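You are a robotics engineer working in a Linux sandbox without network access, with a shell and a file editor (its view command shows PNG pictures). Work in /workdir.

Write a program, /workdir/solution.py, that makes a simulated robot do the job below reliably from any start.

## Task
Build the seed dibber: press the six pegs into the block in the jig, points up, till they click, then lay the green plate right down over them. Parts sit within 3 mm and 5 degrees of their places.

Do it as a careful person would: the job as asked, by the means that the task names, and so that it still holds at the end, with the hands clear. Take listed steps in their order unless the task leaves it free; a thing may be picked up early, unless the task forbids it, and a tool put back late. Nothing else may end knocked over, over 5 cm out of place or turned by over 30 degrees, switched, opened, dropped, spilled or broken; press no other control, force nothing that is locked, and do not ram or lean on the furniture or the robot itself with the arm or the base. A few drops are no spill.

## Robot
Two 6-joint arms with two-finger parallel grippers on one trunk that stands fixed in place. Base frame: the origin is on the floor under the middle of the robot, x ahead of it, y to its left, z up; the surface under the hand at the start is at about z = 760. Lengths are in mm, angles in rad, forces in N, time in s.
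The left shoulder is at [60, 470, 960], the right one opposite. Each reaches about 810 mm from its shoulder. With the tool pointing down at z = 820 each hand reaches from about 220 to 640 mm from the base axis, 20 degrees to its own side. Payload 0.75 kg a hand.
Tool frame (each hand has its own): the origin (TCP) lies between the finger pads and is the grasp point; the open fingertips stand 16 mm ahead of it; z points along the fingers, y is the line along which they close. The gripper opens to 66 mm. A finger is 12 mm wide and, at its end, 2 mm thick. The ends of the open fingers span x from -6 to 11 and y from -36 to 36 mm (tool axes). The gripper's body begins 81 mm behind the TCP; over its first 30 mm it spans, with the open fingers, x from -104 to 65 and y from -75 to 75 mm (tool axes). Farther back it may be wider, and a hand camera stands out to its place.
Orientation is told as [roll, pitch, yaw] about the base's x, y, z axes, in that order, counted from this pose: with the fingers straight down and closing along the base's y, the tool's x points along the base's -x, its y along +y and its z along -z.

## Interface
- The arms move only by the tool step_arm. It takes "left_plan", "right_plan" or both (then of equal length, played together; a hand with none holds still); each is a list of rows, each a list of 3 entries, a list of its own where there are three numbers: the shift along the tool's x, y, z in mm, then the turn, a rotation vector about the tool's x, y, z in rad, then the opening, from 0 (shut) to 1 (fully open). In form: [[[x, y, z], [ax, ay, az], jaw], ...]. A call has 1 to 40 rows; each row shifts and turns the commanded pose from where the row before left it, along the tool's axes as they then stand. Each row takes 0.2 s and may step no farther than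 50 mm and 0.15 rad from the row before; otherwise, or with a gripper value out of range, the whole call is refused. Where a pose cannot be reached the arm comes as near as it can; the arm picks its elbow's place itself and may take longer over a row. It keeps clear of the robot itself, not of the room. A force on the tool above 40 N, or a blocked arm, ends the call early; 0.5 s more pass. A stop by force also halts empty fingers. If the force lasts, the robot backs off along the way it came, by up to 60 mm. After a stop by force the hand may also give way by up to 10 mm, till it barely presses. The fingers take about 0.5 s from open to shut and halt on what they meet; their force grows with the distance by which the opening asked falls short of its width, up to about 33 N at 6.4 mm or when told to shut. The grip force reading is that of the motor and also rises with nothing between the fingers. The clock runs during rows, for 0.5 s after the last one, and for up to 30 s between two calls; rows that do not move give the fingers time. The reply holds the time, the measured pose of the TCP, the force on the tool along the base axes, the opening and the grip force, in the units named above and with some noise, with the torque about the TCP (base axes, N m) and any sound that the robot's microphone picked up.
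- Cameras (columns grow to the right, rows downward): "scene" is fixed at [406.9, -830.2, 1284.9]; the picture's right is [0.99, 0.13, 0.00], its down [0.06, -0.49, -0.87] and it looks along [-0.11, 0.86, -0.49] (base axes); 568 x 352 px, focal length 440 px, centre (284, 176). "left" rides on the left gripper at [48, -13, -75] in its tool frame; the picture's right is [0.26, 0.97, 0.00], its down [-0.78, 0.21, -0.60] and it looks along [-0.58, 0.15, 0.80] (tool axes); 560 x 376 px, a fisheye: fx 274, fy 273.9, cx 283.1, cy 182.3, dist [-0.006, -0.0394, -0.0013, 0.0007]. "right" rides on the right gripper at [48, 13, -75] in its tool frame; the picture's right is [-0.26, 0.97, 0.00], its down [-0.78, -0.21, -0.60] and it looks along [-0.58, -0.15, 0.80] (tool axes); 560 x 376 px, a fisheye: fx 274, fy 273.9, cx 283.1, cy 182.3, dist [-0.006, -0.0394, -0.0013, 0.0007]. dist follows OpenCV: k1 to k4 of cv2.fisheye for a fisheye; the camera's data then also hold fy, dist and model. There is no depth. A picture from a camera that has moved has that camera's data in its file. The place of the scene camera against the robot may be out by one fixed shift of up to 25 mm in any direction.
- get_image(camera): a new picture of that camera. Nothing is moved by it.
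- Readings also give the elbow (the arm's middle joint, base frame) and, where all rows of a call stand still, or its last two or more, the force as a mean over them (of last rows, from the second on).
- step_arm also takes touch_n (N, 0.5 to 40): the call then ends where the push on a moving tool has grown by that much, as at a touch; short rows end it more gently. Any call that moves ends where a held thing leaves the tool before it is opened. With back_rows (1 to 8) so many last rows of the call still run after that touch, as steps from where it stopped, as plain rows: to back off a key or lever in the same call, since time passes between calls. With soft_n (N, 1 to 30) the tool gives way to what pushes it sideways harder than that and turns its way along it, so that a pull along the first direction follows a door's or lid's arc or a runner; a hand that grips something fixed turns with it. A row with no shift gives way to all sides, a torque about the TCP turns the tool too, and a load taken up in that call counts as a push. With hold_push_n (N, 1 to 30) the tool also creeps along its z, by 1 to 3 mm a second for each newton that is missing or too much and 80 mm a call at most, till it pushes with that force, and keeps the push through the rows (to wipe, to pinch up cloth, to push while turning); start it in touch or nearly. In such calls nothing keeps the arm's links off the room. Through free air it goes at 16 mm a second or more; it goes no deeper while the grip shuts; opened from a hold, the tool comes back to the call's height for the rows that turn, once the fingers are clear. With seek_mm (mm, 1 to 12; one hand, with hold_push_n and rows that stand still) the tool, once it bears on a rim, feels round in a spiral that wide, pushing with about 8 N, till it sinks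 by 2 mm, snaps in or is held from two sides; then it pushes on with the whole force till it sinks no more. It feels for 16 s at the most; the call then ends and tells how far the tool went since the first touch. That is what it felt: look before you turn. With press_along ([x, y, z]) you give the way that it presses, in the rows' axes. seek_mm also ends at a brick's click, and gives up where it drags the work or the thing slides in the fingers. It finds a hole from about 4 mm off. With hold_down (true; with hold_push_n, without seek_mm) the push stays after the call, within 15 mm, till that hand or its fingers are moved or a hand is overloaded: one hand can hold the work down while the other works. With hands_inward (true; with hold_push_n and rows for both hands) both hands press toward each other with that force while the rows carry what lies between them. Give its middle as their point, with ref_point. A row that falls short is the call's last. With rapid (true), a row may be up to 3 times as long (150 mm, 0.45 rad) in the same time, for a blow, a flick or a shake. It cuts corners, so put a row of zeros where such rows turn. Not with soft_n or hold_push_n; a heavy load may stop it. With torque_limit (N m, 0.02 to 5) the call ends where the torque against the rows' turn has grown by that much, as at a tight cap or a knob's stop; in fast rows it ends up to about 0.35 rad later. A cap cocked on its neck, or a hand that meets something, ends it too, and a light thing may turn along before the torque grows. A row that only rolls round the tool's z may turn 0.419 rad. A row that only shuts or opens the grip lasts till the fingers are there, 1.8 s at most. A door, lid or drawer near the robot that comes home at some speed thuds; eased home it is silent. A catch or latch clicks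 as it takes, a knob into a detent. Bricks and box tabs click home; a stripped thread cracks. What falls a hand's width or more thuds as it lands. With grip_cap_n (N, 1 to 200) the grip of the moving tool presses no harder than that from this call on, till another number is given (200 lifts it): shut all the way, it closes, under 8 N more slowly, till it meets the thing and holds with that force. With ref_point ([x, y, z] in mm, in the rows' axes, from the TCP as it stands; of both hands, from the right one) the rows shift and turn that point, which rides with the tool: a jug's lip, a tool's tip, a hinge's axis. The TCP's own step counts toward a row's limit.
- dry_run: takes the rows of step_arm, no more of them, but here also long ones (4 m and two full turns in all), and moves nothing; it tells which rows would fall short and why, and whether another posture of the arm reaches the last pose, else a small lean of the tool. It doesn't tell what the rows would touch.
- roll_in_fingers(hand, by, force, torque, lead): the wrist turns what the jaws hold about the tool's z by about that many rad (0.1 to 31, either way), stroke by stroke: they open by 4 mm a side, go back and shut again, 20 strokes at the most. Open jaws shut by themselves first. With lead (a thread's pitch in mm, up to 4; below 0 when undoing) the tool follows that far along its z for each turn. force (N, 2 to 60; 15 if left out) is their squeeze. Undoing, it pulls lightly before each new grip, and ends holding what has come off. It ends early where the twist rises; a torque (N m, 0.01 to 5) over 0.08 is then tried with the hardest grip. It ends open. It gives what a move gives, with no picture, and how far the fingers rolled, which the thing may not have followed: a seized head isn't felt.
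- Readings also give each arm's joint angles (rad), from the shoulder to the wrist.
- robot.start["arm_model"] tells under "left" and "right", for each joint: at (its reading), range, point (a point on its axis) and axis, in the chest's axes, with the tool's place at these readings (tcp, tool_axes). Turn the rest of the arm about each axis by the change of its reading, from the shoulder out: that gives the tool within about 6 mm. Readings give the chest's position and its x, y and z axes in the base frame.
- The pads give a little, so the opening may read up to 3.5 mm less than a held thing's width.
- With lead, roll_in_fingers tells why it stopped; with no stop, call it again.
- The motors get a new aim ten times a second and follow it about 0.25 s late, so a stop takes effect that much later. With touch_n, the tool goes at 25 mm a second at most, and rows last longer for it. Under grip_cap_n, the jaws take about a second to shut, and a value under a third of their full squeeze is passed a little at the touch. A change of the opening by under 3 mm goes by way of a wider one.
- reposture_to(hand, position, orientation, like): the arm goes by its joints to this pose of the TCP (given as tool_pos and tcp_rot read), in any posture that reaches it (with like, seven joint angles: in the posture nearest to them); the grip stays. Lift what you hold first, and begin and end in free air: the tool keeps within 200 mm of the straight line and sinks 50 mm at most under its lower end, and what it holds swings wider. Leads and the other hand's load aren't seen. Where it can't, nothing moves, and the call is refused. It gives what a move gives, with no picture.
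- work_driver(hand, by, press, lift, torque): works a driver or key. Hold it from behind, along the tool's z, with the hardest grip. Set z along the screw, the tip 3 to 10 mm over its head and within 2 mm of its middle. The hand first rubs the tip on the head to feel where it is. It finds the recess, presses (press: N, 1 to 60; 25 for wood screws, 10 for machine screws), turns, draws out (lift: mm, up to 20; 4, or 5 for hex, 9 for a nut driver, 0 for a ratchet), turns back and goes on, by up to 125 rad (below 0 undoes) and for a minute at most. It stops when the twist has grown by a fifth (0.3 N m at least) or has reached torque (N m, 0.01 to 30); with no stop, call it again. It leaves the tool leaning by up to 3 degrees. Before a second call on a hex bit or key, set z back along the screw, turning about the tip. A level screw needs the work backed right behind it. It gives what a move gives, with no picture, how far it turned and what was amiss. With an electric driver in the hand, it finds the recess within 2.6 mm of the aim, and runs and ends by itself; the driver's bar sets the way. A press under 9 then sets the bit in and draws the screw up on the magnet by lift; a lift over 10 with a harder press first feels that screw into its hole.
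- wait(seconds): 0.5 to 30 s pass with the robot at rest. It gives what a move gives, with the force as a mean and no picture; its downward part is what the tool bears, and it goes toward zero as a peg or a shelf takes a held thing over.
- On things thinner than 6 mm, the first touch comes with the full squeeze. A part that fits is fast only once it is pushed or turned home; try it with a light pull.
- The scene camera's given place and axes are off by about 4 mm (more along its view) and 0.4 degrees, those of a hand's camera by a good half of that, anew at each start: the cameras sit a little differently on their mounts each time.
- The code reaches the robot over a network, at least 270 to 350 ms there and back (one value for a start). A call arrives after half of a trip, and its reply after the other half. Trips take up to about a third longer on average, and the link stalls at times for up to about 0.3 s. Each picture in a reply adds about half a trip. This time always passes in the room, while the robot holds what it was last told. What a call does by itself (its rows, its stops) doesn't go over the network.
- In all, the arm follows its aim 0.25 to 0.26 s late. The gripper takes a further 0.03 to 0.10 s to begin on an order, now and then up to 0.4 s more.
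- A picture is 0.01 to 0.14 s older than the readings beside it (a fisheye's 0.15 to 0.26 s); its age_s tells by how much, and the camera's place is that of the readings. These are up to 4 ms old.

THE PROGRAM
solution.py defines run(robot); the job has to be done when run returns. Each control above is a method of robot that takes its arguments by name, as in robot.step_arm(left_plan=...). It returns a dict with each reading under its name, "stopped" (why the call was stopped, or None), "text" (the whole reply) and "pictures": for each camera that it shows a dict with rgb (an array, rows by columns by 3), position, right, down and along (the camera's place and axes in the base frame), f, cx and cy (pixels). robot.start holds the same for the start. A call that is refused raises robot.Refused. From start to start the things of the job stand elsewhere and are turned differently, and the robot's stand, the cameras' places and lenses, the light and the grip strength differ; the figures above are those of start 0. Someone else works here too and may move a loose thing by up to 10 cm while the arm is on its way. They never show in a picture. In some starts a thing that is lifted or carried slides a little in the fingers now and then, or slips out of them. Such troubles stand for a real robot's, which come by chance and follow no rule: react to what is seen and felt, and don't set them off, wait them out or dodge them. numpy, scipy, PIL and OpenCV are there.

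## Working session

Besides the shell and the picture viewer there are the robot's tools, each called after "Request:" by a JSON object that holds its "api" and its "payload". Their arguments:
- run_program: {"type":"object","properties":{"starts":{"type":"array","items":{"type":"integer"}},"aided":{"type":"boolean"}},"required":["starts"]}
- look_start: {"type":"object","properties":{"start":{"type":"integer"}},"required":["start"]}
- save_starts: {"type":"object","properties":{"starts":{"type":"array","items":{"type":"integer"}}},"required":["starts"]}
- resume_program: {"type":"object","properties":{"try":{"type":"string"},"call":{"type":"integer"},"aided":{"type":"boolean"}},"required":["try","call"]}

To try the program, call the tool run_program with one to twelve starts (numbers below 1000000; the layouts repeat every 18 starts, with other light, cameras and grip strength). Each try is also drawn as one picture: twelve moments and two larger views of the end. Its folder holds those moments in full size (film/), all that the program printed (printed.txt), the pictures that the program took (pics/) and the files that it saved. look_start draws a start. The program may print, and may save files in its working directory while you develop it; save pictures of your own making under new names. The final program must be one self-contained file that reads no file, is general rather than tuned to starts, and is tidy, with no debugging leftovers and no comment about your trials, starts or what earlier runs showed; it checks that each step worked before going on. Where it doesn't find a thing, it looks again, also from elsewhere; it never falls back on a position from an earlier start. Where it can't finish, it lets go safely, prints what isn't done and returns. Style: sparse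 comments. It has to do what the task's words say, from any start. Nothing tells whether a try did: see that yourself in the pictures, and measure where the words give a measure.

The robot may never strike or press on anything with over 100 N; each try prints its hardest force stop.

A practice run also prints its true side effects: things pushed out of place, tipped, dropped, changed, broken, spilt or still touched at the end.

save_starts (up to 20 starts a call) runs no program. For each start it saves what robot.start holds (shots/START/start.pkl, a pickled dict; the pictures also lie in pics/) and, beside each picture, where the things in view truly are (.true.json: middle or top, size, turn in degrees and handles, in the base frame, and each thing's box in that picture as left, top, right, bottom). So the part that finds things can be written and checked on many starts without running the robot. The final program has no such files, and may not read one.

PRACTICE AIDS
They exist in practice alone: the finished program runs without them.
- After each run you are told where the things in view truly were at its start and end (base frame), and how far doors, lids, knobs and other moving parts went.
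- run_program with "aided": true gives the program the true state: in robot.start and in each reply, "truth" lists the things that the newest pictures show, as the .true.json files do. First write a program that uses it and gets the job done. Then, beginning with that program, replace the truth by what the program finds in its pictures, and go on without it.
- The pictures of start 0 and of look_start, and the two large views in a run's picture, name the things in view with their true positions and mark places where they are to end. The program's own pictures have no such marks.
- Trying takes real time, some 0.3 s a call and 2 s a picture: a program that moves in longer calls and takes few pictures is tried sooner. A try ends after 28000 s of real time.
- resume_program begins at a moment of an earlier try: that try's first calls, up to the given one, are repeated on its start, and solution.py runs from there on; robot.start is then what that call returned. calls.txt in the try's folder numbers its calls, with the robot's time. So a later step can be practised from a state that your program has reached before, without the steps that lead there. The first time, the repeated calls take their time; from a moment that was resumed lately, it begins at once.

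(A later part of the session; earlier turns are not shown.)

```bash
cd /workdir/dev; cat arm.py plan.py off.py t15.py devtools.py
```

```text
OPEN, AJAR = 66.0, 28.0


class Setback(Exception):
    pass


def attitude(azimuth, lean=0.0):
    """Tool axes with the camera facing along azimuth and the fingers leaning that way."""
    return rot(Z * azimuth) @ rot(-Y * lean) @ DOWN


def raised(T, height):
    return pose(Z * height) @ T


class Arm:
    FRICTION = np.array([2.3, 20, 5, 2.5, 3, 3]) / 1000
    STIFFNESS = np.array([100, 250, 250, 28, 50, 10]) * 1000

    def __init__(self, robot, side, cal):
        self.robot, self.side, self.cal, self.shoulder = robot, side, cal, cal.shoulders[side]
        self.reply, self.clicks = robot.start, 0
        self.held, self.plate, self.load, self.source = None, None, np.zeros((0, 3)), None
        T = cam_pose(robot.start["pictures"][side]) @ inv(MOUNT[side])
        self.bias = self.reply[side + "_tool_pos"] - T[:3, 3]
        self.q, self.jaw = ik(self.shoulder, T), OPEN
        self.command, self.way = self.q.copy(), np.zeros(6)
        self.lag = np.c_[np.zeros(6), self.FRICTION]
        self.lag_cov = np.array([np.diag([f + 0.002, 0.3 * f]) ** 2 for f in self.FRICTION])

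    @property
    def tool(self):
        return self.cal.tool(self.side, self.q)

    @property
    def opening(self):
        return self.reply[self.side + "_grip_width"]

    @property
    def lead(self):
        return self.lag[:, 0] + self.way * self.lag[:, 1]

    @property
    def body(self):
        return np.vstack([hand_points(max(self.jaw, AJAR)), self.load])

    def view(self, pic=None):
        pic = pic or self.robot.get_image(camera=self.side)["pictures"][self.side]
        self.q = ik(self.shoulder, cam_pose(pic) @ inv(MOUNT[self.side]))
        view = View(self.side, pic, self.q, OPEN if self.opening > OPEN - 1 else self.opening)
        self.cal.locate(view)
        return view

    def play(self, commands, still=1):
        """Sends motor commands as rows; False if the robot broke off."""
        poses = [fk(self.shoulder, q) for q in [self.command] + list(commands)]
        rows = []
        for a, b in zip(poses, poses[1:]):
            step = inv(a) @ b
            turn = rotvec(step[:3, :3])
            n = int(max(norm(step[:3, 3]) / 49, norm(turn) / 0.148)) + 1
            rows += [(rot(-turn * i / n) @ step[:3, 3] / n, turn / n) for i in range(n)]
        rows += [(np.zeros(3), np.zeros(3))] * still
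        rows = [[shift.tolist(), turn.tolist(), self.jaw / OPEN] for shift, turn in rows]
        self.command = commands[-1] if len(commands) else self.command
        for i in range(0, len(rows), 40):
            self.reply = self.robot.step_arm(**{self.side + "_plan": rows[i:i + 40]})
            self.q = ik(self.shoulder, pose(-self.bias) @ read_pose(self.reply, self.side))
            self.clicks += bool(re.search(r"heard:.*(snap|click)", self.reply["text"]))
            if self.reply["stopped"] or "out of reach" in self.reply["text"]:
                self.command, self.way = self.q.copy(), np.zeros(6)
                self.lag_cov[:, 0, 0] += self.FRICTION ** 2
                return False
        return True

    def follow(self, path):
        """Takes the motors along a path, leading each by what its friction holds back."""
        commands, turned_at, start = [], self.q.copy(), self.q
        for before, q in zip([self.q] + path, path):
            way = np.where(abs(q - before) > 1e-4, np.sign(q - before), self.way)
            turned_at, self.way = np.where(way != self.way, before, turned_at), way
            commands.append(q + self.lead)
        if not self.play(commands):
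            raise Setback("the %s arm was stopped: %s" % (self.side, self.reply["stopped"] or "out of reach"))
        for j in range(6):
            self.lag_cov[j, 0, 0] += 1e-5 * norm(self.q - start)
            if (self.q[j] - turned_at[j]) * self.way[j] > 0.006:
                h = np.array([1, self.way[j]])
                gain = self.lag_cov[j] @ h / (h @ self.lag_cov[j] @ h + 0.0015 ** 2)
                self.lag[j] += gain * (self.command[j] - self.q[j] - h @ self.lag[j])
                self.lag_cov[j] -= np.outer(gain, h @ self.lag_cov[j])

    def line(self, start, goal, step):
        turn = rotvec(start[:3, :3].T @ goal[:3, :3])
        n = int(max(norm(goal[:3, 3] - start[:3, 3]) / step, norm(turn) / 0.1)) + 1
        return list(self.cal.joints(self.side, np.array([
            pose(start[:3, 3] * (1 - u) + goal[:3, 3] * u, start[:3, :3] @ rot(turn * u))
            for u in np.arange(1, n + 1) / n])))

    def move(self, goal, step=12):
        self.follow(self.line(self.tool, goal, step))

    def approach(self, goal, tolerance, tries=3):
        """Comes slowly down to goal, and anew with a better aim while it ends too far to one side."""
        aim = goal
        for _ in range(tries):
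            over = raised(aim, 11)
            self.follow(self.line(self.tool, over, 9) + self.line(over, aim, 2))
            miss = self.tool[:3, 3] - goal[:3, 3]
            explained = self.cal.tool(self.side, self.command - self.lead)
            LOG("approach", miss, self.tool[:3, 3] - explained[:3, 3])
            if norm(miss * [1, 1, 0.4]) < tolerance:
                break
            aim = pose(0.5 * (explained[:3, 3] - self.tool[:3, 3])) @ goal

    def press(self, T, forces):
        """Bears straight down at T, by the give of each joint, with one force after the other till a click."""
        clicks, trim, self.way = self.clicks, np.zeros(6), np.eye(6)[1]
        for force in forces:
            height = self.tool[2, 3] - T[2, 3]
            if self.clicks > clicks or height < -6:
                break
            trim += 0.5 * (self.cal.joints(self.side, raised(T, height)) - self.q)
            q = self.cal.joints(self.side, raised(T, min(height, 0)))
            goal = q + self.lead + trim - force * jacobian(self.shoulder, q)[2] / self.STIFFNESS
            done = self.play(list(np.linspace(self.command, goal, 4)[1:]), 2)
            LOG("press", force, self.tool[:3, 3] - T[:3, 3], (self.q - q) * 1000, trim * 1000, self.reply.get(self.side + "_mean force"), self.clicks, self.opening)
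            if not done:
                break

    def relax(self):
        self.way = np.zeros(6)
        self.play(list(np.linspace(self.command, self.q + self.lag[:, 0], 3)[1:]), 0)

    def grip(self, opening):
        self.jaw = opening
        self.play([], 2)
        if opening:
            self.held, self.plate, self.load = None, None, np.zeros((0, 3))

    def hold(self, peg):
        self.held, self.load = peg, peg.at(np.array([-5, PEG_LENGTH]))

    def depth_in(self, board):
        return board.top - apply(self.tool, self.held.foot)[2]

    def strain(self, T):
        """A cost for holding the tool at T that is infinite beyond the joints' ranges."""
        _, upper, bend, roll, pitch, twist = np.moveaxis(self.cal.joints(self.side, T), -1, 0)
        room = np.array([3 * (1.18 - upper), bend - BEND - 0.3, 2 - abs(roll), pitch - 0.35, 2 * (2.14 - pitch),
                         2 * (2.9 - abs(twist))])
        cost = 2 * (np.maximum(1 - room / 0.3, 0) ** 2).sum(0) + 0.7 * roll ** 2 + 0.08 * twist ** 2
        return np.where(room.min(0) > 0, cost, np.inf)

    def bearing(self, point):
        return math.atan2(*(point - self.shoulder)[1::-1])

    def inward(self, point):
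        return unit((self.shoulder - point) * [1, 1, 0])

    def within_reach(self, T, strain=np.inf):
        options = np.array([pose(self.inward(T[:3, 3]) * d) @ T for d in range(0, 400, 4)])
        costs = self.strain(options)
        if not np.isfinite(costs).any():
            raise Setback("a pose is out of reach")
        return options[(costs < costs.min() + strain).argmax()]

    def swing(self, goal):
        """Goes by the joints, without dipping below the lower end of the way."""
        self.cal.play[self.side] = np.zeros(6)
        end, body = self.cal.joints(self.side, goal), self.body
        floor = min(apply(T, body)[:, 2].min() for T in (self.tool, goal))
        n = int(max(norm(goal[:3, 3] - self.tool[:3, 3]) / 32, abs(end - self.q).max() / 0.135)) + 2
        path = []
        for u in np.r_[np.arange(1, n) / (n - 0.7), 1]:
            q = self.q + (end - self.q) * u
            T = self.cal.tool(self.side, q)
            T = raised(T, max(0, floor - apply(T, body)[:, 2].min()))
            path.append(self.cal.joints(self.side, T) if np.isfinite(self.strain(T)) else q)
        self.follow(path)


LEANS = np.radians(np.r_[-120:-60:10, -60:61:5, 70:121:10])
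SPINS, OFFSETS = np.array(list(itertools.product(np.radians(range(0, 360, 15)), (0, -7, 7)))).T
GRIPS = np.array([[pose(Z * GRIP_HEIGHT, attitude(spin, lean)) @ pose(Y * offset - GRIP_POINT)
                   for spin, offset in zip(SPINS, OFFSETS)] for lean in LEANS])
DETOUR, HOPELESS = 7.0, 200.0


def crowding(gap):
    return (np.maximum(9 - gap, 0) / 4) ** 2 + 8 * np.maximum(2 - gap, 0)


def detour_cost(peg):
    return DETOUR * (1 if peg.upright else 2.5)


class Station:
    """A place of a peg, with the cost of holding it there for each arm, lean and spin."""

    def __init__(self, bench, peg, neighbours, slide):
        tools = peg.frame() @ GRIPS @ pose(-slide)
        lifted = raised(tools, SAFE_HEIGHT - peg.foot[2])
        self.base = np.array([np.maximum(arm.strain(tools), arm.strain(lifted)) for arm in bench.arms])
        self.base[:, tools[..., 2, 2] > -0.5] = np.inf
        # Only a lying peg may be taken off centre: it rolls to the middle as the fingers shut.
        self.base[..., OFFSETS != 0] += np.inf if peg.upright else 8
        usable = np.isfinite(self.base).any(0)
        R, p = tools[usable][:, :3, :3], tools[usable][:, None, :3, 3]
        gap, slant = bench.clearance(tools[usable]), np.arccos(np.minimum(-R[:, 2, 2], 1))
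        self.base[:, usable] += np.where(gap < -0.5, np.inf, 0.3 * np.maximum(5 - gap, 0) ** 2) + 5 * slant ** 2
        self.base += bench.variety * np.random.random(self.base.shape)
        self.hindrance = {}
        for other in neighbours:
            if other is not peg and norm(other.foot - peg.foot) < 200:
                cost = crowding((hand_distance((other.at(STATIONS) - p) @ R, AJAR) - STATION_RADII).min(1))
                if cost.any():
                    self.hindrance[other] = np.zeros(usable.shape)
                    self.hindrance[other][usable] = cost
        self.memo = {}

    def costs(self, present):
        return self.base + sum(cost for other, cost in self.hindrance.items() if other in present)

    def by_lean(self, present):
        key = present.intersection(self.hindrance)
        if key not in self.memo:
            self.memo[key] = self.costs(key).min(2)
        return self.memo[key]

    def grip(self, present, arm, lean):
        return GRIPS[lean, self.costs(present)[arm, lean].argmin()]


class Planner:
    """Chooses which peg goes where next, so that all the rest can still be reached."""

    def __init__(self, bench, held=None):
        self.bench = bench
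        slide = held.at(GRIP_HEIGHT) - GRIP_POINT if held else np.zeros(3)
        self.seats = [bench.seat(BLOCK, i) for i in range(6)]
        self.free = [seat for i, seat in enumerate(self.seats) if i not in bench.filled]
        self.present = frozenset(bench.pegs + [self.seats[i] for i in bench.filled])
        self.station = functools.cache(lambda peg: Station(bench, peg, bench.pegs + self.seats, slide))
        self.best = functools.cache(self.search)

    def search(self, present):
        options = []
        for peg, seat in itertools.product(self.bench.pegs, self.free):
            if peg in present and seat not in present:
                rest = present - {peg}
                take, put = self.station(peg).by_lean(rest), self.station(seat).by_lean(rest)
                cost = min((take + put).min(), take.min() + detour_cost(peg) + put.min(), HOPELESS)
                options.append((cost + 0.98 * self.best(rest | {seat})[0], peg, seat))
        return min(options, key=lambda o: o[0], default=(0, None, None))

    def spare_places(self, present, lying):
        """Free holes of the rack and free spots of the table, as (peg, hole or None)."""
        bench = self.bench
        others = np.array([Z * 1e4] + [p.at(h) for p in present for h in (5, 25, 45)]) * [1, 1, 0] + Z * TABLE
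        holes = [(bench.seat(RACK, i), (RACK, i)) for i in range(6)]
        places = [(seat, hole) for seat, hole in holes if norm((others - seat.foot)[:, :2]).min() > 25]
        spots = np.array([(bench.middle(BLOCK)[0] + x, y, TABLE) for x in range(-125, 40, 20) for y in range(-260, 261, 20)])
        room = np.min([norm(spots[:, None] - others).min(1) - 10] + [box_distance(spots, *b) for b in bench.boxes], 0)
        far = np.max([norm(spots - arm.shoulder) for arm in bench.arms], 0)
        spots = spots[np.argsort(np.maximum(far, 580) + 8 * np.maximum(38 - room, 0) - 0.2 * room)[:4]]
        places += [(Peg(spot), None) for spot in spots]
        return places + [(Peg(spots[0] + Z * PEG_RADIUS - 26 * axis, axis), None) for axis in circle(12) if lying]

    def detour(self, take, present, lying):
        """The best place to put a peg down for a new grip, given what each grip costs where it is."""
        onward = np.min([self.station(seat).by_lean(present) for seat in self.free], 0)
        options, onward = [], [onward]
        for place, hole in self.spare_places(present, lying):
            there = self.station(place).by_lean(present)
            rest = min((there + (onward[0] if place.upright else onward)).min(), 40)
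            options.append(((take + there).min() + rest + (hole is None), place, hole))
            onward.append(there + rest + DETOUR)
        return min(options, key=lambda o: o[0])

    def choose(self, take, place, present):
        both = take + self.station(place).by_lean(present)
        if not np.isfinite(both).any():
            raise Setback("a peg is out of reach")
        return np.unravel_index(both.argmin(), both.shape)

    def next_move(self):
        """The arm, the peg, its grip, and the place, its hole and the grip there."""
        _, peg, place = self.best(self.present)
        rest, hole = self.present - {peg}, (BLOCK, self.seats.index(place))
        take, put = self.station(peg).by_lean(rest), self.station(place).by_lean(rest)
        if not np.isfinite(take).any():
            self.bench.lose(peg)
            raise Setback("a peg lies where the fingers can't take it")
        direct = (take + put).min()
        if direct > take.min() + detour_cost(peg) + put.min():
            cost, *spare = self.detour(take, rest, not peg.upright)
            if cost + DETOUR / 2 < direct:
                place, hole = spare
        arm, lean = self.choose(take, place, rest)
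        LOG("plan", round(self.best(self.present)[0], 1), SIDES[arm], peg.foot, round(peg.tilt), "->", place.foot, hole and (hole[0].name, hole[1]), "lean", np.degrees(LEANS[lean]).round(), "direct", direct.round(1), take[arm, lean].round(1), self.station(place).by_lean(rest)[arm, lean].round(1))
        return (self.bench.arms[arm], peg, self.station(peg).grip(rest, arm, lean),
                (place, hole, self.station(place).grip(rest, arm, lean)))

    def place_for_held(self, arm):
        take = np.full((2, len(LEANS)), np.inf)
        take[self.bench.arms.index(arm), (GRIPS[:, 0, 2, :3] @ arm.held.axis).argmax()] = 0
        _, place, hole = self.detour(take, self.present, True)
        return place, hole, self.station(place).grip(self.present, *self.choose(take, place, self.present))

    def grip_in_block(self, i):
        station, rest = self.station(self.seats[i]), self.present - {self.seats[i]}
        arm, lean = self.choose(0, self.seats[i], rest)
        return self.bench.arms[arm], station.grip(rest, arm, lean)
import pickle,time,json,glob,sys,os
from PIL import Image
LOG=print
for _f in ('geo.py','calib.py','pegs.py','plate.py','arm.py','bench.py','plan.py'): exec(compile(open('/workdir/dev/'+_f).read(),_f,'exec'))
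np.set_printoptions(precision=1,suppress=True,linewidth=180)
SH={'left':np.array([60,470,960.]),'right':np.array([60,-470,960.])}
def mk(h,pic,w=66): return View(h,pic,ik(SH[h],cam_pose(pic)@inv(MOUNT[h])),w)
def pics(run):
    d=sorted(glob.glob(f'/workdir/runs/{run}*'))[-1] if not os.path.isdir(f'/workdir/runs/{run}') else f'/workdir/runs/{run}'; out=[]
    for f in sorted(glob.glob(d+'/pics/*.png')):
        h=f.split('_')[-1][:-4]
        if h=='scene': continue
        p=json.load(open(f[:-4]+'.json')); p['rgb']=np.array(Image.open(f).convert('RGB')); out.append((os.path.basename(f)[:-4],h,p))
    out[0],out[1]=out[1],out[0]
    return out
def nums(s): return [np.array(m.split(),float) for m in re.findall(r'\[([-\d. e]+)\]',s)]
class Run:
    def __init__(s,run):
        s.D=D=glob.glob('/workdir/runs/'+run)[0]; s.log=open(D+'/log.txt').read().strip().split('\n')
        s.ck={int(f.split('/c')[-1][:-4]):f for f in glob.glob(D+'/c*.pkl')}
        calls=[int(l.split()[0]) for l in open(D+'/calls.txt') if 'get_image' in l]
        F=[f for f in sorted(glob.glob(D+'/pics/*.png')) if '/000_' not in f]; s.m=dict(zip(calls[::-1],F[::-1]))
    def state(s,n): return pickle.load(open(s.ck[max([k for k in s.ck if k<=n] or [min(s.ck)])],'rb'))
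    def view(s,n,w=66):
        d=s.state(n); s.cal=cal=Calibration(SH); cal.x=d['x']; f=s.m[n]; h=f.split('_')[-1][:-4]
        p=json.load(open(f[:-4]+'.json')); p['rgb']=np.array(Image.open(f).convert('RGB')); v=mk(h,p,w); cal.locate(v)
        s.boxes=[(cal.place(b), b.size) for b in BOARDS] + [(raised(cal.place(BLOCK), -12), JIG)]
        return v
def callno(l): return int(l.split('/')[0])
def runs(pat): return [d.split('/')[-1] for d in sorted(glob.glob('/workdir/runs/'+pat))]
def overlay(v,f,boxes,half=45,z=5):
    pts,e,o,k=outline_edges(v,f,boxes,3); x0,y0=np.maximum((v.pixels(f.at(26))-half).astype(int),0)
    im=(255*(v.img/255)**.8); a,b=masks(v); im[b>0]=im[b>0]*.6+[0,0,80]
    im=np.pad(im,((0,2*half),(0,2*half),(0,0)))
    im=cv2.resize(im[y0:y0+2*half,x0:x0+2*half].astype(np.uint8),None,fx=z,fy=z,interpolation=cv2.INTER_CUBIC)
    for c in cv2.findContours(a,cv2.RETR_LIST,cv2.CHAIN_APPROX_NONE)[0]: cv2.polylines(im,[((c[:,0]-[x0,y0]+.5)*z).astype(np.int32)],True,(255,255,0),1)
    for _,px in hulls(v,f): cv2.polylines(im,[((px-[x0,y0]+.5)*z).astype(np.int32)],True,(0,255,255),1)
    for q in e: cv2.circle(im,tuple(((q-[x0,y0]+.5)*z).astype(int).tolist()),2,(255,0,0),-1)
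    return im
exec(open('off.py').read())
LOG=lambda *a:0
for run in runs(sys.argv[1]):
    f='/tmp/sv_%s.pkl'%run
    if not os.path.exists(f):
        cal=Calibration(SH)
        for n,h,p in pics(run)[:14]: cal.add(mk(h,p))
        pickle.dump(([(v.tool,v.cam) for v in cal.pending],cal.x),open(f,'wb'))
    poses,x=pickle.load(open(f,'rb')); cal=Calibration(SH); cal.x=x; V=[]
    for (n,h,p),(a,b) in zip(pics(run)[:14],poses): v=mk(h,p); v.tool,v.cam=a,b; V.append(v)
    boxes=[(cal.place(b), b.size) for b in BOARDS] + [(raised(cal.place(BLOCK), -12), JIG)]
    t=time.time(); P=find_pegs(V,boxes); print(run,round(time.time()-t,1),' '.join('%.0f/%.0f:%d,%.2f'%(p.foot[2],p.tilt,p.support,p.share) for p in P))

import pickle,sys
np.set_printoptions(precision=1,suppress=True,linewidth=200)
_S=dict(t=0,n=0,k=0)
def LOG(*a): print('%d/%.0f'%(_S['n'],_S['t']),*a,file=_S['f'],flush=True)
def said(r): return [l for l in r['text'].split('\n') if not l.startswith(('left_','right_','chest','time','right joints','left joints'))]
def CHECKPOINT(J):
    pk=lambda p: p and (p.foot,p.axis)
    pickle.dump(dict(x=J.cal.x,cov=J.cal.cov,play=J.cal.play,arms=[{k:(pk(v) if k=='held' else v) for k,v in a.__dict__.items() if k not in('robot','cal')} for a in J.arms],pegs=[pk(p) for p in J.pegs],parked=[a in J.parked for a in J.arms],rest={k:v for k,v in J.__dict__.items() if k not in('robot','cal','arms','left','right','pegs','parked')}),open('c%d.pkl'%_S['n'],'wb'))
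    LOG('--- checkpoint',sorted(J.filled),sorted(J.clicked))
class Spy:
    def __init__(s,r): s.r=r; s.start=r.start; s.Refused=r.Refused
    def step_arm(s,**k):
        tamper(k); r=s.r.step_arm(**k); _S['n']+=1; _S['t']=r['time']
        if said(r): LOG('said',said(r))
        return r
    def get_image(s,**k):
        r=s.r.get_image(**k); _S['n']+=1
        if 'heard' in r.get('text',''): LOG('img said',r['text'])
        return r
_run=run
_print=print
def print(*a,**k):
    if 'file' not in k: _print('%d/%.0f >>>'%(_S['n'],_S['t']),*a,file=_S['f'],flush=True)
    _print(*a,**k)
def load(robot,run_dir,n):
    d=pickle.load(open('/workdir/runs/%s/c%d.pkl'%(run_dir,n),'rb')); robot.start=pickle.load(open('/workdir/shots/0/start.pkl','rb')); J=Job(robot); cal=J.cal
    cal.x=d['x'];cal.prior=cal.x.copy();cal.posterior=cal.cov=d['cov'];cal.settled=True;cal.known=set(BOARDS);cal.play=d['play']; _S['n']=n
    for a,s in zip(J.arms,d['arms']): a.__dict__.update(s); a.held=a.held and Peg(*a.held)
    J.pegs=[Peg(*p) for p in d['pegs']]; J.parked={a for a,p in zip(J.arms,d['parked']) if p}; J.__dict__.update(d['rest'])
    return J
def run(robot):
    _S['f']=open('log.txt','w'); robot=Spy(robot)
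    if RESUME: resumed(load(robot,*RESUME))
    else: _run(robot)
def resumed(J):
    J.__dict__.setdefault('rest',None); prepare(J); J.build()
    for arm in sorted(J.arms, key=lambda a: a in J.parked): J.withdraw(arm)
    print("done" if J.done else "Not done: " + "; ".join(J.undone()))
def prepare(J): pass
def tamper(k): pass
RESUME=None
```

Request:
{"api": "run_program", "payload": {"starts": [23,24,32,37,33,21]}}

```text
start 23: the program ran to its end; ended at 383 s after 180 calls; force stops 0; side effects: none; picture: runs/023_start23/film.png
truly, at the start (base frame, mm): depth plate middle [379.0, -358.0, 783.0], turned -126.0 degrees; dibber peg middle [302.0, 105.0, 786.0], turned 157.0 degrees; dibber peg middle [380.0, 61.0, 800.0], turned -90.0 degrees; dibber peg middle [420.0, 116.0, 786.0], turned 165.0 degrees; dibber peg middle [349.0, -36.0, 786.0], turned 41.0 degrees; dibber peg middle [390.0, -37.0, 767.0], turned 0.0 degrees; dibber peg middle [501.0, 34.0, 786.0], turned -180.0 degrees; peg rack middle [380.0, 40.0, 773.0], turned -90.0 degrees; plate rest middle [379.0, -358.0, 769.0], turned -126.0 degrees; dibber block middle [415.0, -150.0, 778.0], turned -90.0 degrees; rubber stamp middle [550.0, -200.0, 799.0], turned -90.0 degrees; ink pad lid middle [555.0, -33.0, 762.0], turned to 180.0 degrees (shut 0.0, open 180.0); mount board card middle [565.0, 90.0, 761.0], turned -87.0 degrees; blunt pencil middle [580.0, -328.0, 763.0], turned -86.0 degrees; ink pad middle [555.0, -107.0, 766.0], turned 0.0 degrees; blunt pencil middle [610.0, -328.0, 763.0], turned -93.0 degrees
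truly, at the end (base frame, mm): depth plate middle [415.0, -150.0, 795.0], turned -89.0 degrees; dibber peg middle [397.0, -191.0, 805.0], turned 113.0 degrees; dibber peg middle [433.0, -190.0, 804.0], turned -117.0 degrees; dibber peg middle [396.0, -110.0, 805.0], turned 106.0 degrees; dibber peg middle [433.0, -150.0, 804.0], turned 30.0 degrees; dibber peg middle [397.0, -150.0, 804.0], turned -3.0 degrees; dibber peg middle [432.0, -110.0, 804.0], turned 134.0 degrees; plate rest middle [379.0, -358.0, 769.0], turned -126.0 degrees; sharpener crank middle [600.0, -549.0, 818.0], turned to 0.0 degrees (shut 0.0, open 360.0); shavings tray middle [600.0, -470.0, 790.0], turned -90.0 degrees; blunt pencil middle [580.0, -328.0, 763.0], turned -86.0 degrees; blunt pencil middle [610.0, -328.0, 763.0], turned -93.0 degrees; dibber block middle [415.0, -150.0, 778.0], turned -90.0 degrees; rubber stamp middle [550.0, -200.0, 799.0], turned -90.0 degrees
truly, parts that move: ink pad lid turns from 0 (shut) to 180 (open) degrees: 180 at the start, 180 to 180 on the way, 180 at the end; front left nail slides from 0 (shut) to 20 (open) mm: 0 at the start, 0 to 0 on the way, 0 at the end; front right nail slides from 0 (shut) to 20 (open) mm: 0 at the start, 0 to 0 on the way, 0 at the end; sharpener crank turns from 0 (shut) to 360 (open) degrees: 0 at the start, 0 to 0 on the way, 0 at the end
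The dibber is built.

start 24: the program ran to its end; ended at 372 s after 171 calls; force stops 0; side effects: none; picture: runs/023_start24/film.png
truly, at the start (base frame, mm): depth plate middle [296.0, -320.0, 783.0], turned -64.0 degrees; dibber peg middle [300.0, 99.0, 800.0], turned -93.0 degrees; dibber peg middle [342.0, 97.0, 800.0], turned -93.0 degrees; dibber peg middle [493.0, 51.0, 786.0], turned -83.0 degrees; dibber peg middle [298.0, 57.0, 800.0], turned -93.0 degrees; dibber peg middle [365.0, -61.0, 786.0], turned -126.0 degrees; dibber peg middle [456.0, -7.0, 768.0], turned 18.0 degrees; peg rack middle [341.0, 76.0, 773.0], turned -93.0 degrees; plate rest middle [296.0, -320.0, 769.0], turned -64.0 degrees; dibber block middle [415.0, -150.0, 778.0], turned -90.0 degrees; mount board card middle [565.0, 90.0, 761.0], turned -87.0 degrees; ink pad lid middle [555.0, -33.0, 762.0], turned to 180.0 degrees (shut 0.0, open 180.0); rubber stamp middle [550.0, -200.0, 799.0], turned -90.0 degrees; ink pad middle [555.0, -107.0, 766.0], turned 0.0 degrees; blunt pencil middle [580.0, -328.0, 763.0], turned -86.0 degrees; blunt pencil middle [610.0, -328.0, 763.0], turned -93.0 degrees
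truly, at the end (base frame, mm): depth plate middle [415.0, -150.0, 795.0], turned -89.0 degrees; dibber peg middle [433.0, -151.0, 804.0], turned -136.0 degrees; dibber peg middle [433.0, -190.0, 804.0], turned -146.0 degrees; dibber peg middle [397.0, -110.0, 804.0], turned -128.0 degrees; dibber peg middle [397.0, -151.0, 804.0], turned -103.0 degrees; dibber peg middle [397.0, -191.0, 804.0], turned -156.0 degrees; dibber peg middle [433.0, -110.0, 804.0], turned -123.0 degrees; plate rest middle [296.0, -320.0, 769.0], turned -63.0 degrees; sharpener crank middle [600.0, -549.0, 818.0], turned to 0.0 degrees (shut 0.0, open 360.0); blunt pencil middle [580.0, -328.0, 763.0], turned -86.0 degrees; blunt pencil middle [610.0, -328.0, 763.0], turned -93.0 degrees; scribbled paper sheet middle [619.0, 366.0, 760.0], its own corners [[539.0, 466.0, 760.0], [551.0, 257.0, 760.0], [699.0, 265.0, 760.0], [687.0, 475.0, 760.0]], 100% lying open; dibber block middle [415.0, -150.0, 778.0], turned -90.0 degrees; rubber stamp middle [550.0, -200.0, 799.0], turned -90.0 degrees
truly, parts that move: ink pad lid turns from 0 (shut) to 180 (open) degrees: 180 at the start, 180 to 180 on the way, 180 at the end; front left nail slides from 0 (shut) to 20 (open) mm: 0 at the start, 0 to 0 on the way, 0 at the end; front right nail slides from 0 (shut) to 20 (open) mm: 0 at the start, 0 to 0 on the way, 0 at the end; sharpener crank turns from 0 (shut) to 360 (open) degrees: 0 at the start, 0 to 0 on the way, 0 at the end
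The dibber is built.

start 32: the program ran to its end; ended at 444 s after 216 calls; force stops 0; side effects: none; picture: runs/023_start32/film.png
truly, at the start (base frame, mm): depth plate middle [299.0, -279.0, 783.0], turned -93.0 degrees; dibber peg middle [294.0, 4.0, 786.0], turned 173.0 degrees; dibber peg middle [334.0, 71.0, 786.0], turned -36.0 degrees; dibber peg middle [385.0, 105.0, 767.0], turned -167.0 degrees; dibber peg middle [326.0, -7.0, 800.0], turned -79.0 degrees; dibber peg middle [355.0, -58.0, 786.0], turned -28.0 degrees; dibber peg middle [451.0, -19.0, 786.0], turned -84.0 degrees; plate rest middle [299.0, -279.0, 769.0], turned -93.0 degrees; peg rack middle [363.0, 21.0, 773.0], turned -79.0 degrees; dibber block middle [415.0, -150.0, 778.0], turned -90.0 degrees; rubber stamp middle [550.0, -200.0, 799.0], turned -90.0 degrees; blunt pencil middle [580.0, -328.0, 763.0], turned -86.0 degrees; blunt pencil middle [610.0, -328.0, 763.0], turned -93.0 degrees; shavings tray middle [600.0, -470.0, 790.0], turned -90.0 degrees; ink pad middle [555.0, -107.0, 766.0], turned 0.0 degrees; ink pad lid middle [555.0, -33.0, 762.0], turned to 180.0 degrees (shut 0.0, open 180.0)
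truly, at the end (base frame, mm): depth plate middle [414.0, -150.0, 795.0], turned -91.0 degrees; dibber peg middle [397.0, -150.0, 805.0], turned -143.0 degrees; dibber peg middle [433.0, -150.0, 804.0], turned 80.0 degrees; dibber peg middle [433.0, -110.0, 804.0], turned -12.0 degrees; dibber peg middle [432.0, -190.0, 804.0], turned -75.0 degrees; dibber peg middle [396.0, -190.0, 804.0], turned -38.0 degrees; dibber peg middle [397.0, -110.0, 804.0], turned -56.0 degrees; plate rest middle [299.0, -279.0, 769.0], turned -93.0 degrees; sharpener crank middle [600.0, -549.0, 818.0], turned to 0.0 degrees (shut 0.0, open 360.0); blunt pencil middle [580.0, -328.0, 763.0], turned -86.0 degrees; scribbled paper sheet middle [619.0, 366.0, 760.0], its own corners [[539.0, 466.0, 760.0], [551.0, 257.0, 760.0], [699.0, 265.0, 760.0], [687.0, 475.0, 760.0]], 100% lying open; blunt pencil middle [610.0, -328.0, 763.0], turned -93.0 degrees; dibber block middle [415.0, -150.0, 778.0], turned -90.0 degrees; rubber stamp middle [550.0, -200.0, 799.0], turned -90.0 degrees
truly, parts that move: ink pad lid turns from 0 (shut) to 180 (open) degrees: 180 at the start, 180 to 180 on the way, 180 at the end; front left nail slides from 0 (shut) to 20 (open) mm: 0 at the start, 0 to 0 on the way, 0 at the end; front right nail slides from 0 (shut) to 20 (open) mm: 0 at the start, 0 to 0 on the way, 0 at the end; sharpener crank turns from 0 (shut) to 360 (open) degrees: 0 at the start, 0 to 0 on the way, 0 at the end
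The dibber is built.

start 37: the program ran to its end; ended at 468 s after 218 calls; force stops 0; side effects: none; picture: runs/023_start37/film.png
truly, at the start (base frame, mm): depth plate middle [378.0, -259.0, 783.0], turned -75.0 degrees; dibber peg middle [269.0, 53.0, 786.0], turned -36.0 degrees; dibber peg middle [313.0, 126.0, 767.0], turned 37.0 degrees; dibber peg middle [388.0, 135.0, 786.0], turned 92.0 degrees; dibber peg middle [327.0, -24.0, 786.0], turned 86.0 degrees; dibber peg middle [365.0, 42.0, 800.0], turned -56.0 degrees; dibber peg middle [472.0, 50.0, 786.0], turned 152.0 degrees; peg rack middle [354.0, 60.0, 773.0], turned -56.0 degrees; dibber block middle [415.0, -100.0, 778.0], turned -90.0 degrees; ink pad lid middle [555.0, 17.0, 762.0], turned to 180.0 degrees (shut 0.0, open 180.0); mount board card middle [565.0, 140.0, 761.0], turned -87.0 degrees; ink pad middle [555.0, -57.0, 766.0], turned 0.0 degrees; plate rest middle [378.0, -259.0, 769.0], turned -75.0 degrees; rubber stamp middle [550.0, -150.0, 799.0], turned -90.0 degrees; front bottom slat middle [680.0, -60.0, 813.0], turned -90.0 degrees; blunt pencil middle [580.0, -278.0, 763.0], turned -86.0 degrees
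truly, at the end (base frame, mm): depth plate middle [414.0, -100.0, 795.0], turned -90.0 degrees; dibber peg middle [432.0, -100.0, 805.0], turned 10.0 degrees; dibber peg middle [396.0, -140.0, 804.0], turned -162.0 degrees; dibber peg middle [396.0, -60.0, 804.0], turned 134.0 degrees; dibber peg middle [396.0, -100.0, 805.0], turned 73.0 degrees; dibber peg middle [432.0, -140.0, 805.0], turned -77.0 degrees; dibber peg middle [432.0, -60.0, 805.0], turned 134.0 degrees; sharpener crank middle [600.0, -499.0, 818.0], turned to 0.0 degrees (shut 0.0, open 360.0); plate rest middle [378.0, -259.0, 769.0], turned -75.0 degrees
truly, parts that move: ink pad lid turns from 0 (shut) to 180 (open) degrees: 180 at the start, 180 to 180 on the way, 180 at the end; front left nail slides from 0 (shut) to 20 (open) mm: 0 at the start, 0 to 0 on the way, 0 at the end; front right nail slides from 0 (shut) to 20 (open) mm: 0 at the start, 0 to 0 on the way, 0 at the end; sharpener crank turns from 0 (shut) to 360 (open) degrees: 0 at the start, 0 to 0 on the way, 0 at the end
The dibber is built.

start 33: the program ran to its end; ended at 445 s after 196 calls; force stops 0; side effects: none; picture: runs/023_start33/film.png
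truly, at the start (base frame, mm): depth plate middle [459.0, -306.0, 783.0], turned -78.0 degrees; dibber peg middle [305.0, 142.0, 786.0], turned 157.0 degrees; dibber peg middle [425.0, 163.0, 786.0], turned -35.0 degrees; dibber peg middle [461.0, 199.0, 786.0], turned -61.0 degrees; dibber peg middle [296.0, 90.0, 786.0], turned 180.0 degrees; dibber peg middle [348.0, 124.0, 786.0], turned 167.0 degrees; dibber peg middle [507.0, 30.0, 800.0], turned -95.0 degrees; dibber block middle [465.0, -100.0, 778.0], turned -90.0 degrees; peg rack middle [467.0, 54.0, 773.0], turned -95.0 degrees; plate rest middle [459.0, -306.0, 769.0], turned -78.0 degrees; rubber stamp middle [600.0, -150.0, 799.0], turned -90.0 degrees; ink pad middle [605.0, -57.0, 766.0], turned 0.0 degrees; blunt pencil middle [630.0, -278.0, 763.0], turned -86.0 degrees; mount board card middle [615.0, 140.0, 761.0], turned -87.0 degrees; ink pad lid middle [605.0, 17.0, 762.0], turned to 180.0 degrees (shut 0.0, open 180.0); blunt pencil middle [660.0, -278.0, 763.0], turned -93.0 degrees
truly, at the end (base frame, mm): depth plate middle [466.0, -99.0, 795.0], turned -90.0 degrees; dibber peg middle [484.0, -139.0, 804.0], turned 79.0 degrees; dibber peg middle [483.0, -59.0, 805.0], turned -150.0 degrees; dibber peg middle [448.0, -59.0, 805.0], turned -137.0 degrees; dibber peg middle [448.0, -139.0, 804.0], turned 153.0 degrees; dibber peg middle [483.0, -99.0, 804.0], turned 119.0 degrees; dibber peg middle [447.0, -99.0, 805.0], turned -143.0 degrees; plate rest middle [459.0, -306.0, 769.0], turned -78.0 degrees; sharpener crank middle [650.0, -499.0, 818.0], turned to 0.0 degrees (shut 0.0, open 360.0); shavings tray middle [650.0, -420.0, 790.0], turned -90.0 degrees; blunt pencil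 middle [630.0, -278.0, 763.0], turned -86.0 degrees
truly, parts that move: ink pad lid turns from 0 (shut) to 180 (open) degrees: 180 at the start, 180 to 180 on the way, 180 at the end; front right nail slides from 0 (shut) to 20 (open) mm: 0 at the start, 0 to 0 on the way, 0 at the end; sharpener crank turns from 0 (shut) to 360 (open) degrees: 0 at the start, 0 to 0 on the way, 0 at the end; front left nail slides from 0 (shut) to 20 (open) mm: 0 at the start, 0 to 0 on the way, 0 at the end; paper drawer slides from 0 (shut) to 330 (open) mm: 0 at the start, 0 to 0 on the way, 0 at the end; kitchen scale tare button slides from 0 (shut) to 2 (open) mm: -0 at the start, -0 to -0 on the way, -0 at the end
The dibber is built.

start 21: the program ran to its end; ended at 359 s after 173 calls; force stops 0; side effects: none; picture: runs/023_start21/film.png
truly, at the start (base frame, mm): depth plate middle [410.0, -303.0, 783.0], turned -98.0 degrees; dibber peg middle [326.0, 190.0, 786.0], turned -144.0 degrees; dibber peg middle [357.0, 87.0, 800.0], turned -85.0 degrees; dibber peg middle [479.0, 165.0, 786.0], turned -134.0 degrees; dibber peg middle [318.0, 42.0, 800.0], turned -85.0 degrees; dibber peg middle [360.0, 45.0, 800.0], turned -85.0 degrees; dibber peg middle [476.0, 39.0, 786.0], turned 51.0 degrees; peg rack middle [358.0, 66.0, 773.0], turned -85.0 degrees; dibber block middle [415.0, -100.0, 778.0], turned -90.0 degrees; plate rest middle [410.0, -303.0, 769.0], turned -98.0 degrees; rubber stamp middle [550.0, -150.0, 799.0], turned -90.0 degrees; ink pad lid middle [555.0, 17.0, 762.0], turned to 180.0 degrees (shut 0.0, open 180.0); mount board card middle [565.0, 140.0, 761.0], turned -87.0 degrees; ink pad middle [555.0, -57.0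, 766.0], turned 0.0 degrees; blunt pencil middle [580.0, -278.0, 763.0], turned -86.0 degrees
truly, at the end (base frame, mm): depth plate middle [414.0, -99.0, 795.0], turned -90.0 degrees; dibber peg middle [396.0, -59.0, 804.0], turned -96.0 degrees; dibber peg middle [396.0, -140.0, 805.0], turned -113.0 degrees; dibber peg middle [432.0, -59.0, 804.0], turned 180.0 degrees; dibber peg middle [432.0, -100.0, 805.0], turned -99.0 degrees; dibber peg middle [432.0, -140.0, 804.0], turned -100.0 degrees; dibber peg middle [396.0, -99.0, 804.0], turned 38.0 degrees; plate rest middle [411.0, -303.0, 769.0], turned -98.0 degrees; sharpener crank middle [600.0, -499.0, 818.0], turned to 0.0 degrees (shut 0.0, open 360.0); shavings tray middle [600.0, -420.0, 790.0], turned -90.0 degrees; blunt pencil middle [580.0, -278.0, 763.0], turned -86.0 degrees; blunt pencil middle [610.0, -278.0, 763.0], turned -93.0 degrees
truly, parts that move: ink pad lid turns from 0 (shut) to 180 (open) degrees: 180 at the start, 180 to 180 on the way, 180 at the end; front left nail slides from 0 (shut) to 20 (open) mm: 0 at the start, 0 to 0 on the way, 0 at the end; front right nail slides from 0 (shut) to 20 (open) mm: 0 at the start, 0 to 0 on the way, 0 at the end; sharpener crank turns from 0 (shut) to 360 (open) degrees: 0 at the start, 0 to 0 on the way, 0 at the end
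The dibber is built.
```

```bash
cd /workdir/dev; cat rs.py; python3 rs.py 023 'entered|nudged|>>>|measure|laid' | cut -c1-170
```

```text
import sys,glob,re
for d in sorted(glob.glob(f'/workdir/runs/{sys.argv[1]}_*'),key=lambda d:int(d.split('start')[1])):
    L=open(d+'/log.txt').read().split('\n'); c=lambda k:sum(k in l for l in L); n=int(d.split('start')[1])
    print('==',d.split('/')[-1],'lay',n%18,L[-2].split()[0] if len(L)>1 else '','found',c(' found '),'plans',c(' plan '),'nudges',c(' nudged '),'cone',c(' measure '),'appr',c(' approach '))
    for l in L:
        if '>>>' in l and 'done' != l.split()[-1] or 'not done' in l or (len(sys.argv)>2 and re.search(sys.argv[2],l)): print('    ',l[:200])
== 023_start21 lay 3 173/358 found 6 plans 6 nudges 2 cone 0 appr 28
     42/99 entered [ 0.4 -0.4 -4.4] [0.0, -1.4, 4.2] 0
     60/133 entered [ 0.5 -0.6 -5.7] [-1.2, -1.0, 4.8] 0
     81/173 entered [ 0.7 -0.3 -4.8] [0.9, -0.7, 5.9] 0
     100/212 entered [ 1.3 -0.2 -3.1] [-3.9, 4.5, 3.3] 0
     103/216 nudged [ 0.4  0.9 -7. ]
     121/252 entered [ 1.6 -0.7 -3.3] [-1.8, 3.0, 4.9] 0
     124/256 nudged [ 0.4  0.9 -7.4]
     141/292 entered [ 0.3 -0.6 -4.8] [2.6, -3.8, 6.0] 0
     172/354 laid [-1.9  0.7 -1.1] [-0.2  0.3  0.5] 0.45
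     173/358 >>> The dibber is built.
== 023_start23 lay 5 180/383 found 6 plans 6 nudges 4 cone 0 appr 28
     38/89 entered [-0.4 -0.4 -4.4] [-0.7, -1.1, 5.1] 0
     57/126 entered [ 2.3  1.6 -4.2] [0.9, -0.2, 4.4] 0
     74/166 entered [1.  0.4 0.2] [-3.4, -5.3, 10.8] 0
     77/170 nudged [1.3 0.5 0.2]
     80/178 entered [ 0.3 -1.7 -5.1] [-3.4, -5.3, 7.3] 1
     96/211 entered [ 0.8 -0.1 -6.3] [0.5, -0.2, 5.7] 0
     114/249 entered [ 2.1 -0.4 -1.2] [-0.9, 1.8, 6.1] 0
     117/253 nudged [ 0.2  1.1 -1.2]
     121/264 entered [-0.7 -0.  -1.1] [-2.4, 2.8, 6.0] 1
     124/268 nudged [-1.8  2.7 -1. ]
     126/274 entered [-1.2 -2.  -4.3] [-0.9, 0.0, 4.7] 2
     144/309 entered [ 0.1 -0.6 -3.3] [-2.6, 5.3, 2.5] 0
     147/313 nudged [-0.8  2.9 -6.6]
     179/378 laid [0.6 1.  0.2] [-0.   0.1 -0. ] 0.62
     180/383 >>> The dibber is built.
== 023_start24 lay 6 171/372 found 6 plans 6 nudges 2 cone 0 appr 28
     40/98 entered [ 0.9  0.4 -3.8] [-1.7, -0.5, 7.0] 0
     60/139 entered [ 0.9  0.3 -4.2] [-1.8, -0.2, 6.5] 0
     77/170 entered [-0.2 -0.4 -5.9] [-1.1, -1.4, 6.5] 0
     94/203 entered [ 1.3  0.2 -4.7] [-0.7, 0.2, 6.3] 0
     114/246 entered [ 1.1 -0.3 -2.2] [-1.5, 2.1, 5.0] 0
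     117/250 nudged [-0.4  2.7 -5.1]
     139/306 entered [ 1.1 -0.9 -1.4] [-4.6, 7.9, 6.0] 0
     142/309 nudged [ 0.9  0.9 -6.6]
     170/368 laid [0.5 0.6 0.5] [-0.3  0.6  0.3] 0.59
     171/372 >>> The dibber is built.
== 023_start32 lay 14 216/444 found 6 plans 6 nudges 1 cone 5 appr 25
     37/91 entered [-0.5  0.2 -5.5] [0.6, -0.1, 4.8] 0
     47/105 measure 1 [-0.5  0.4  0.5] [-2.3 -2.7 57.2] 33 0.6346153846153846
     65/141 entered [-0.2 -0.2 -4.2] [0.8, -0.2, 5.9] 0
     75/155 measure 0 [-0.3 -0.2  0.2] [-1.3 -1.5 57.3] 29 0.5576923076923077
     95/196 entered [ 0.3  0.2 -3.9] [-0.9, -1.3, 6.9] 0
     105/211 measure 5 [-0.2 -0.2  2.1] [-1.9 -2.6 57.2] 36 0.6792452830188679
     123/248 entered [-0.   0.3 -5.4] [-0.2, -0.2, 4.7] 0
     133/263 measure 3 [-0.1 -0.6  1.7] [-1.2 -2.7 57.2] 35 0.660377358490566
     152/306 entered [-0.  -0.1 -4.2] [0.3, -0.5, 6.2] 0
     162/320 measure 2 [ 0.5 -0.3  1.2] [-0.6 -0.3 57.3] 38 0.7307692307692307
     183/373 entered [ 0.2 -0.3 -2.9] [-1.3, 2.2, 4.7] 0
     186/377 nudged [-0.1  0.6 -7. ]
     215/440 laid [-0.6  0.8  0.6] [-0.3  0.5  0.3] 0.6
     216/444 >>> The dibber is built.
== 023_start33 lay 15 196/444 found 6 plans 6 nudges 3 cone 0 appr 25
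     64/169 entered [ 0.9  0.9 -4.1] [-0.7, -0.7, 6.2] 0
     82/207 entered [-0.   1.7 -3.4] [-0.3, 0.6, 6.0] 0
     85/210 nudged [-0.1  1.2 -6.4]
     102/247 entered [ 0.   0.6 -4. ] [-3.7, -0.2, 5.9] 0
     119/280 entered [ 0.2  0.4 -3.9] [-2.4, -2.7, 6.1] 0
     140/328 entered [ 1.2 -0.4 -3.6] [-9.3, 10.8, 3.6] 0
     143/332 nudged [-0.3  1.7 -7.5]
     161/370 entered [ 0.7 -1.  -2.5] [-0.1, 1.0, 4.8] 0
     164/374 nudged [ 0.1  0.1 -7. ]
     195/439 laid [1.4 0.4 0.4] [-0.2  0.7  0.2] 0.57
     196/444 >>> The dibber is built.
== 023_start37 lay 1 218/468 found 6 plans 7 nudges 1 cone 3 appr 33
     38/92 entered [-0.5 -0.1 -5.6] [-1.1, -0.3, 6.5] 0
     57/131 entered [ 0.   0.1 -4.4] [-0.1, -1.4, 5.4] 0
     73/161 entered [ 0.1 -0.1 -5.5] [-0.1, -1.2, 6.5] 0
     84/177 measure 5 [0.2 0.1 0.6] [-1.3 -2.3 57.2] 44 0.8461538461538461
     108/229 entered [-0.2 -0.8 -3.5] [1.1, -1.0, 6.5] 0
     111/232 nudged [-0.1  0.1 -6.5]
     123/258 measure 1 [-0.1 -0.5  2.3] [-1.3  3.6 57.2] 43 0.8431372549019608
     143/302 entered [ 0.3 -0.9 -4.2] [-0.5, 0.7, 5.2] 0
     154/325 measure 0 [ 0.6 -0.   1.5] [-2.6  4.1 57.1] 54 1.0
     190/410 entered [ 0.   0.8 -5.7] [-2.7, -4.8, 5.4] 0
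     217/463 laid [-0.8 -0.1  0.6] [-0.2  0.4  0.1] 0.58
     218/468 >>> The dibber is built.
```

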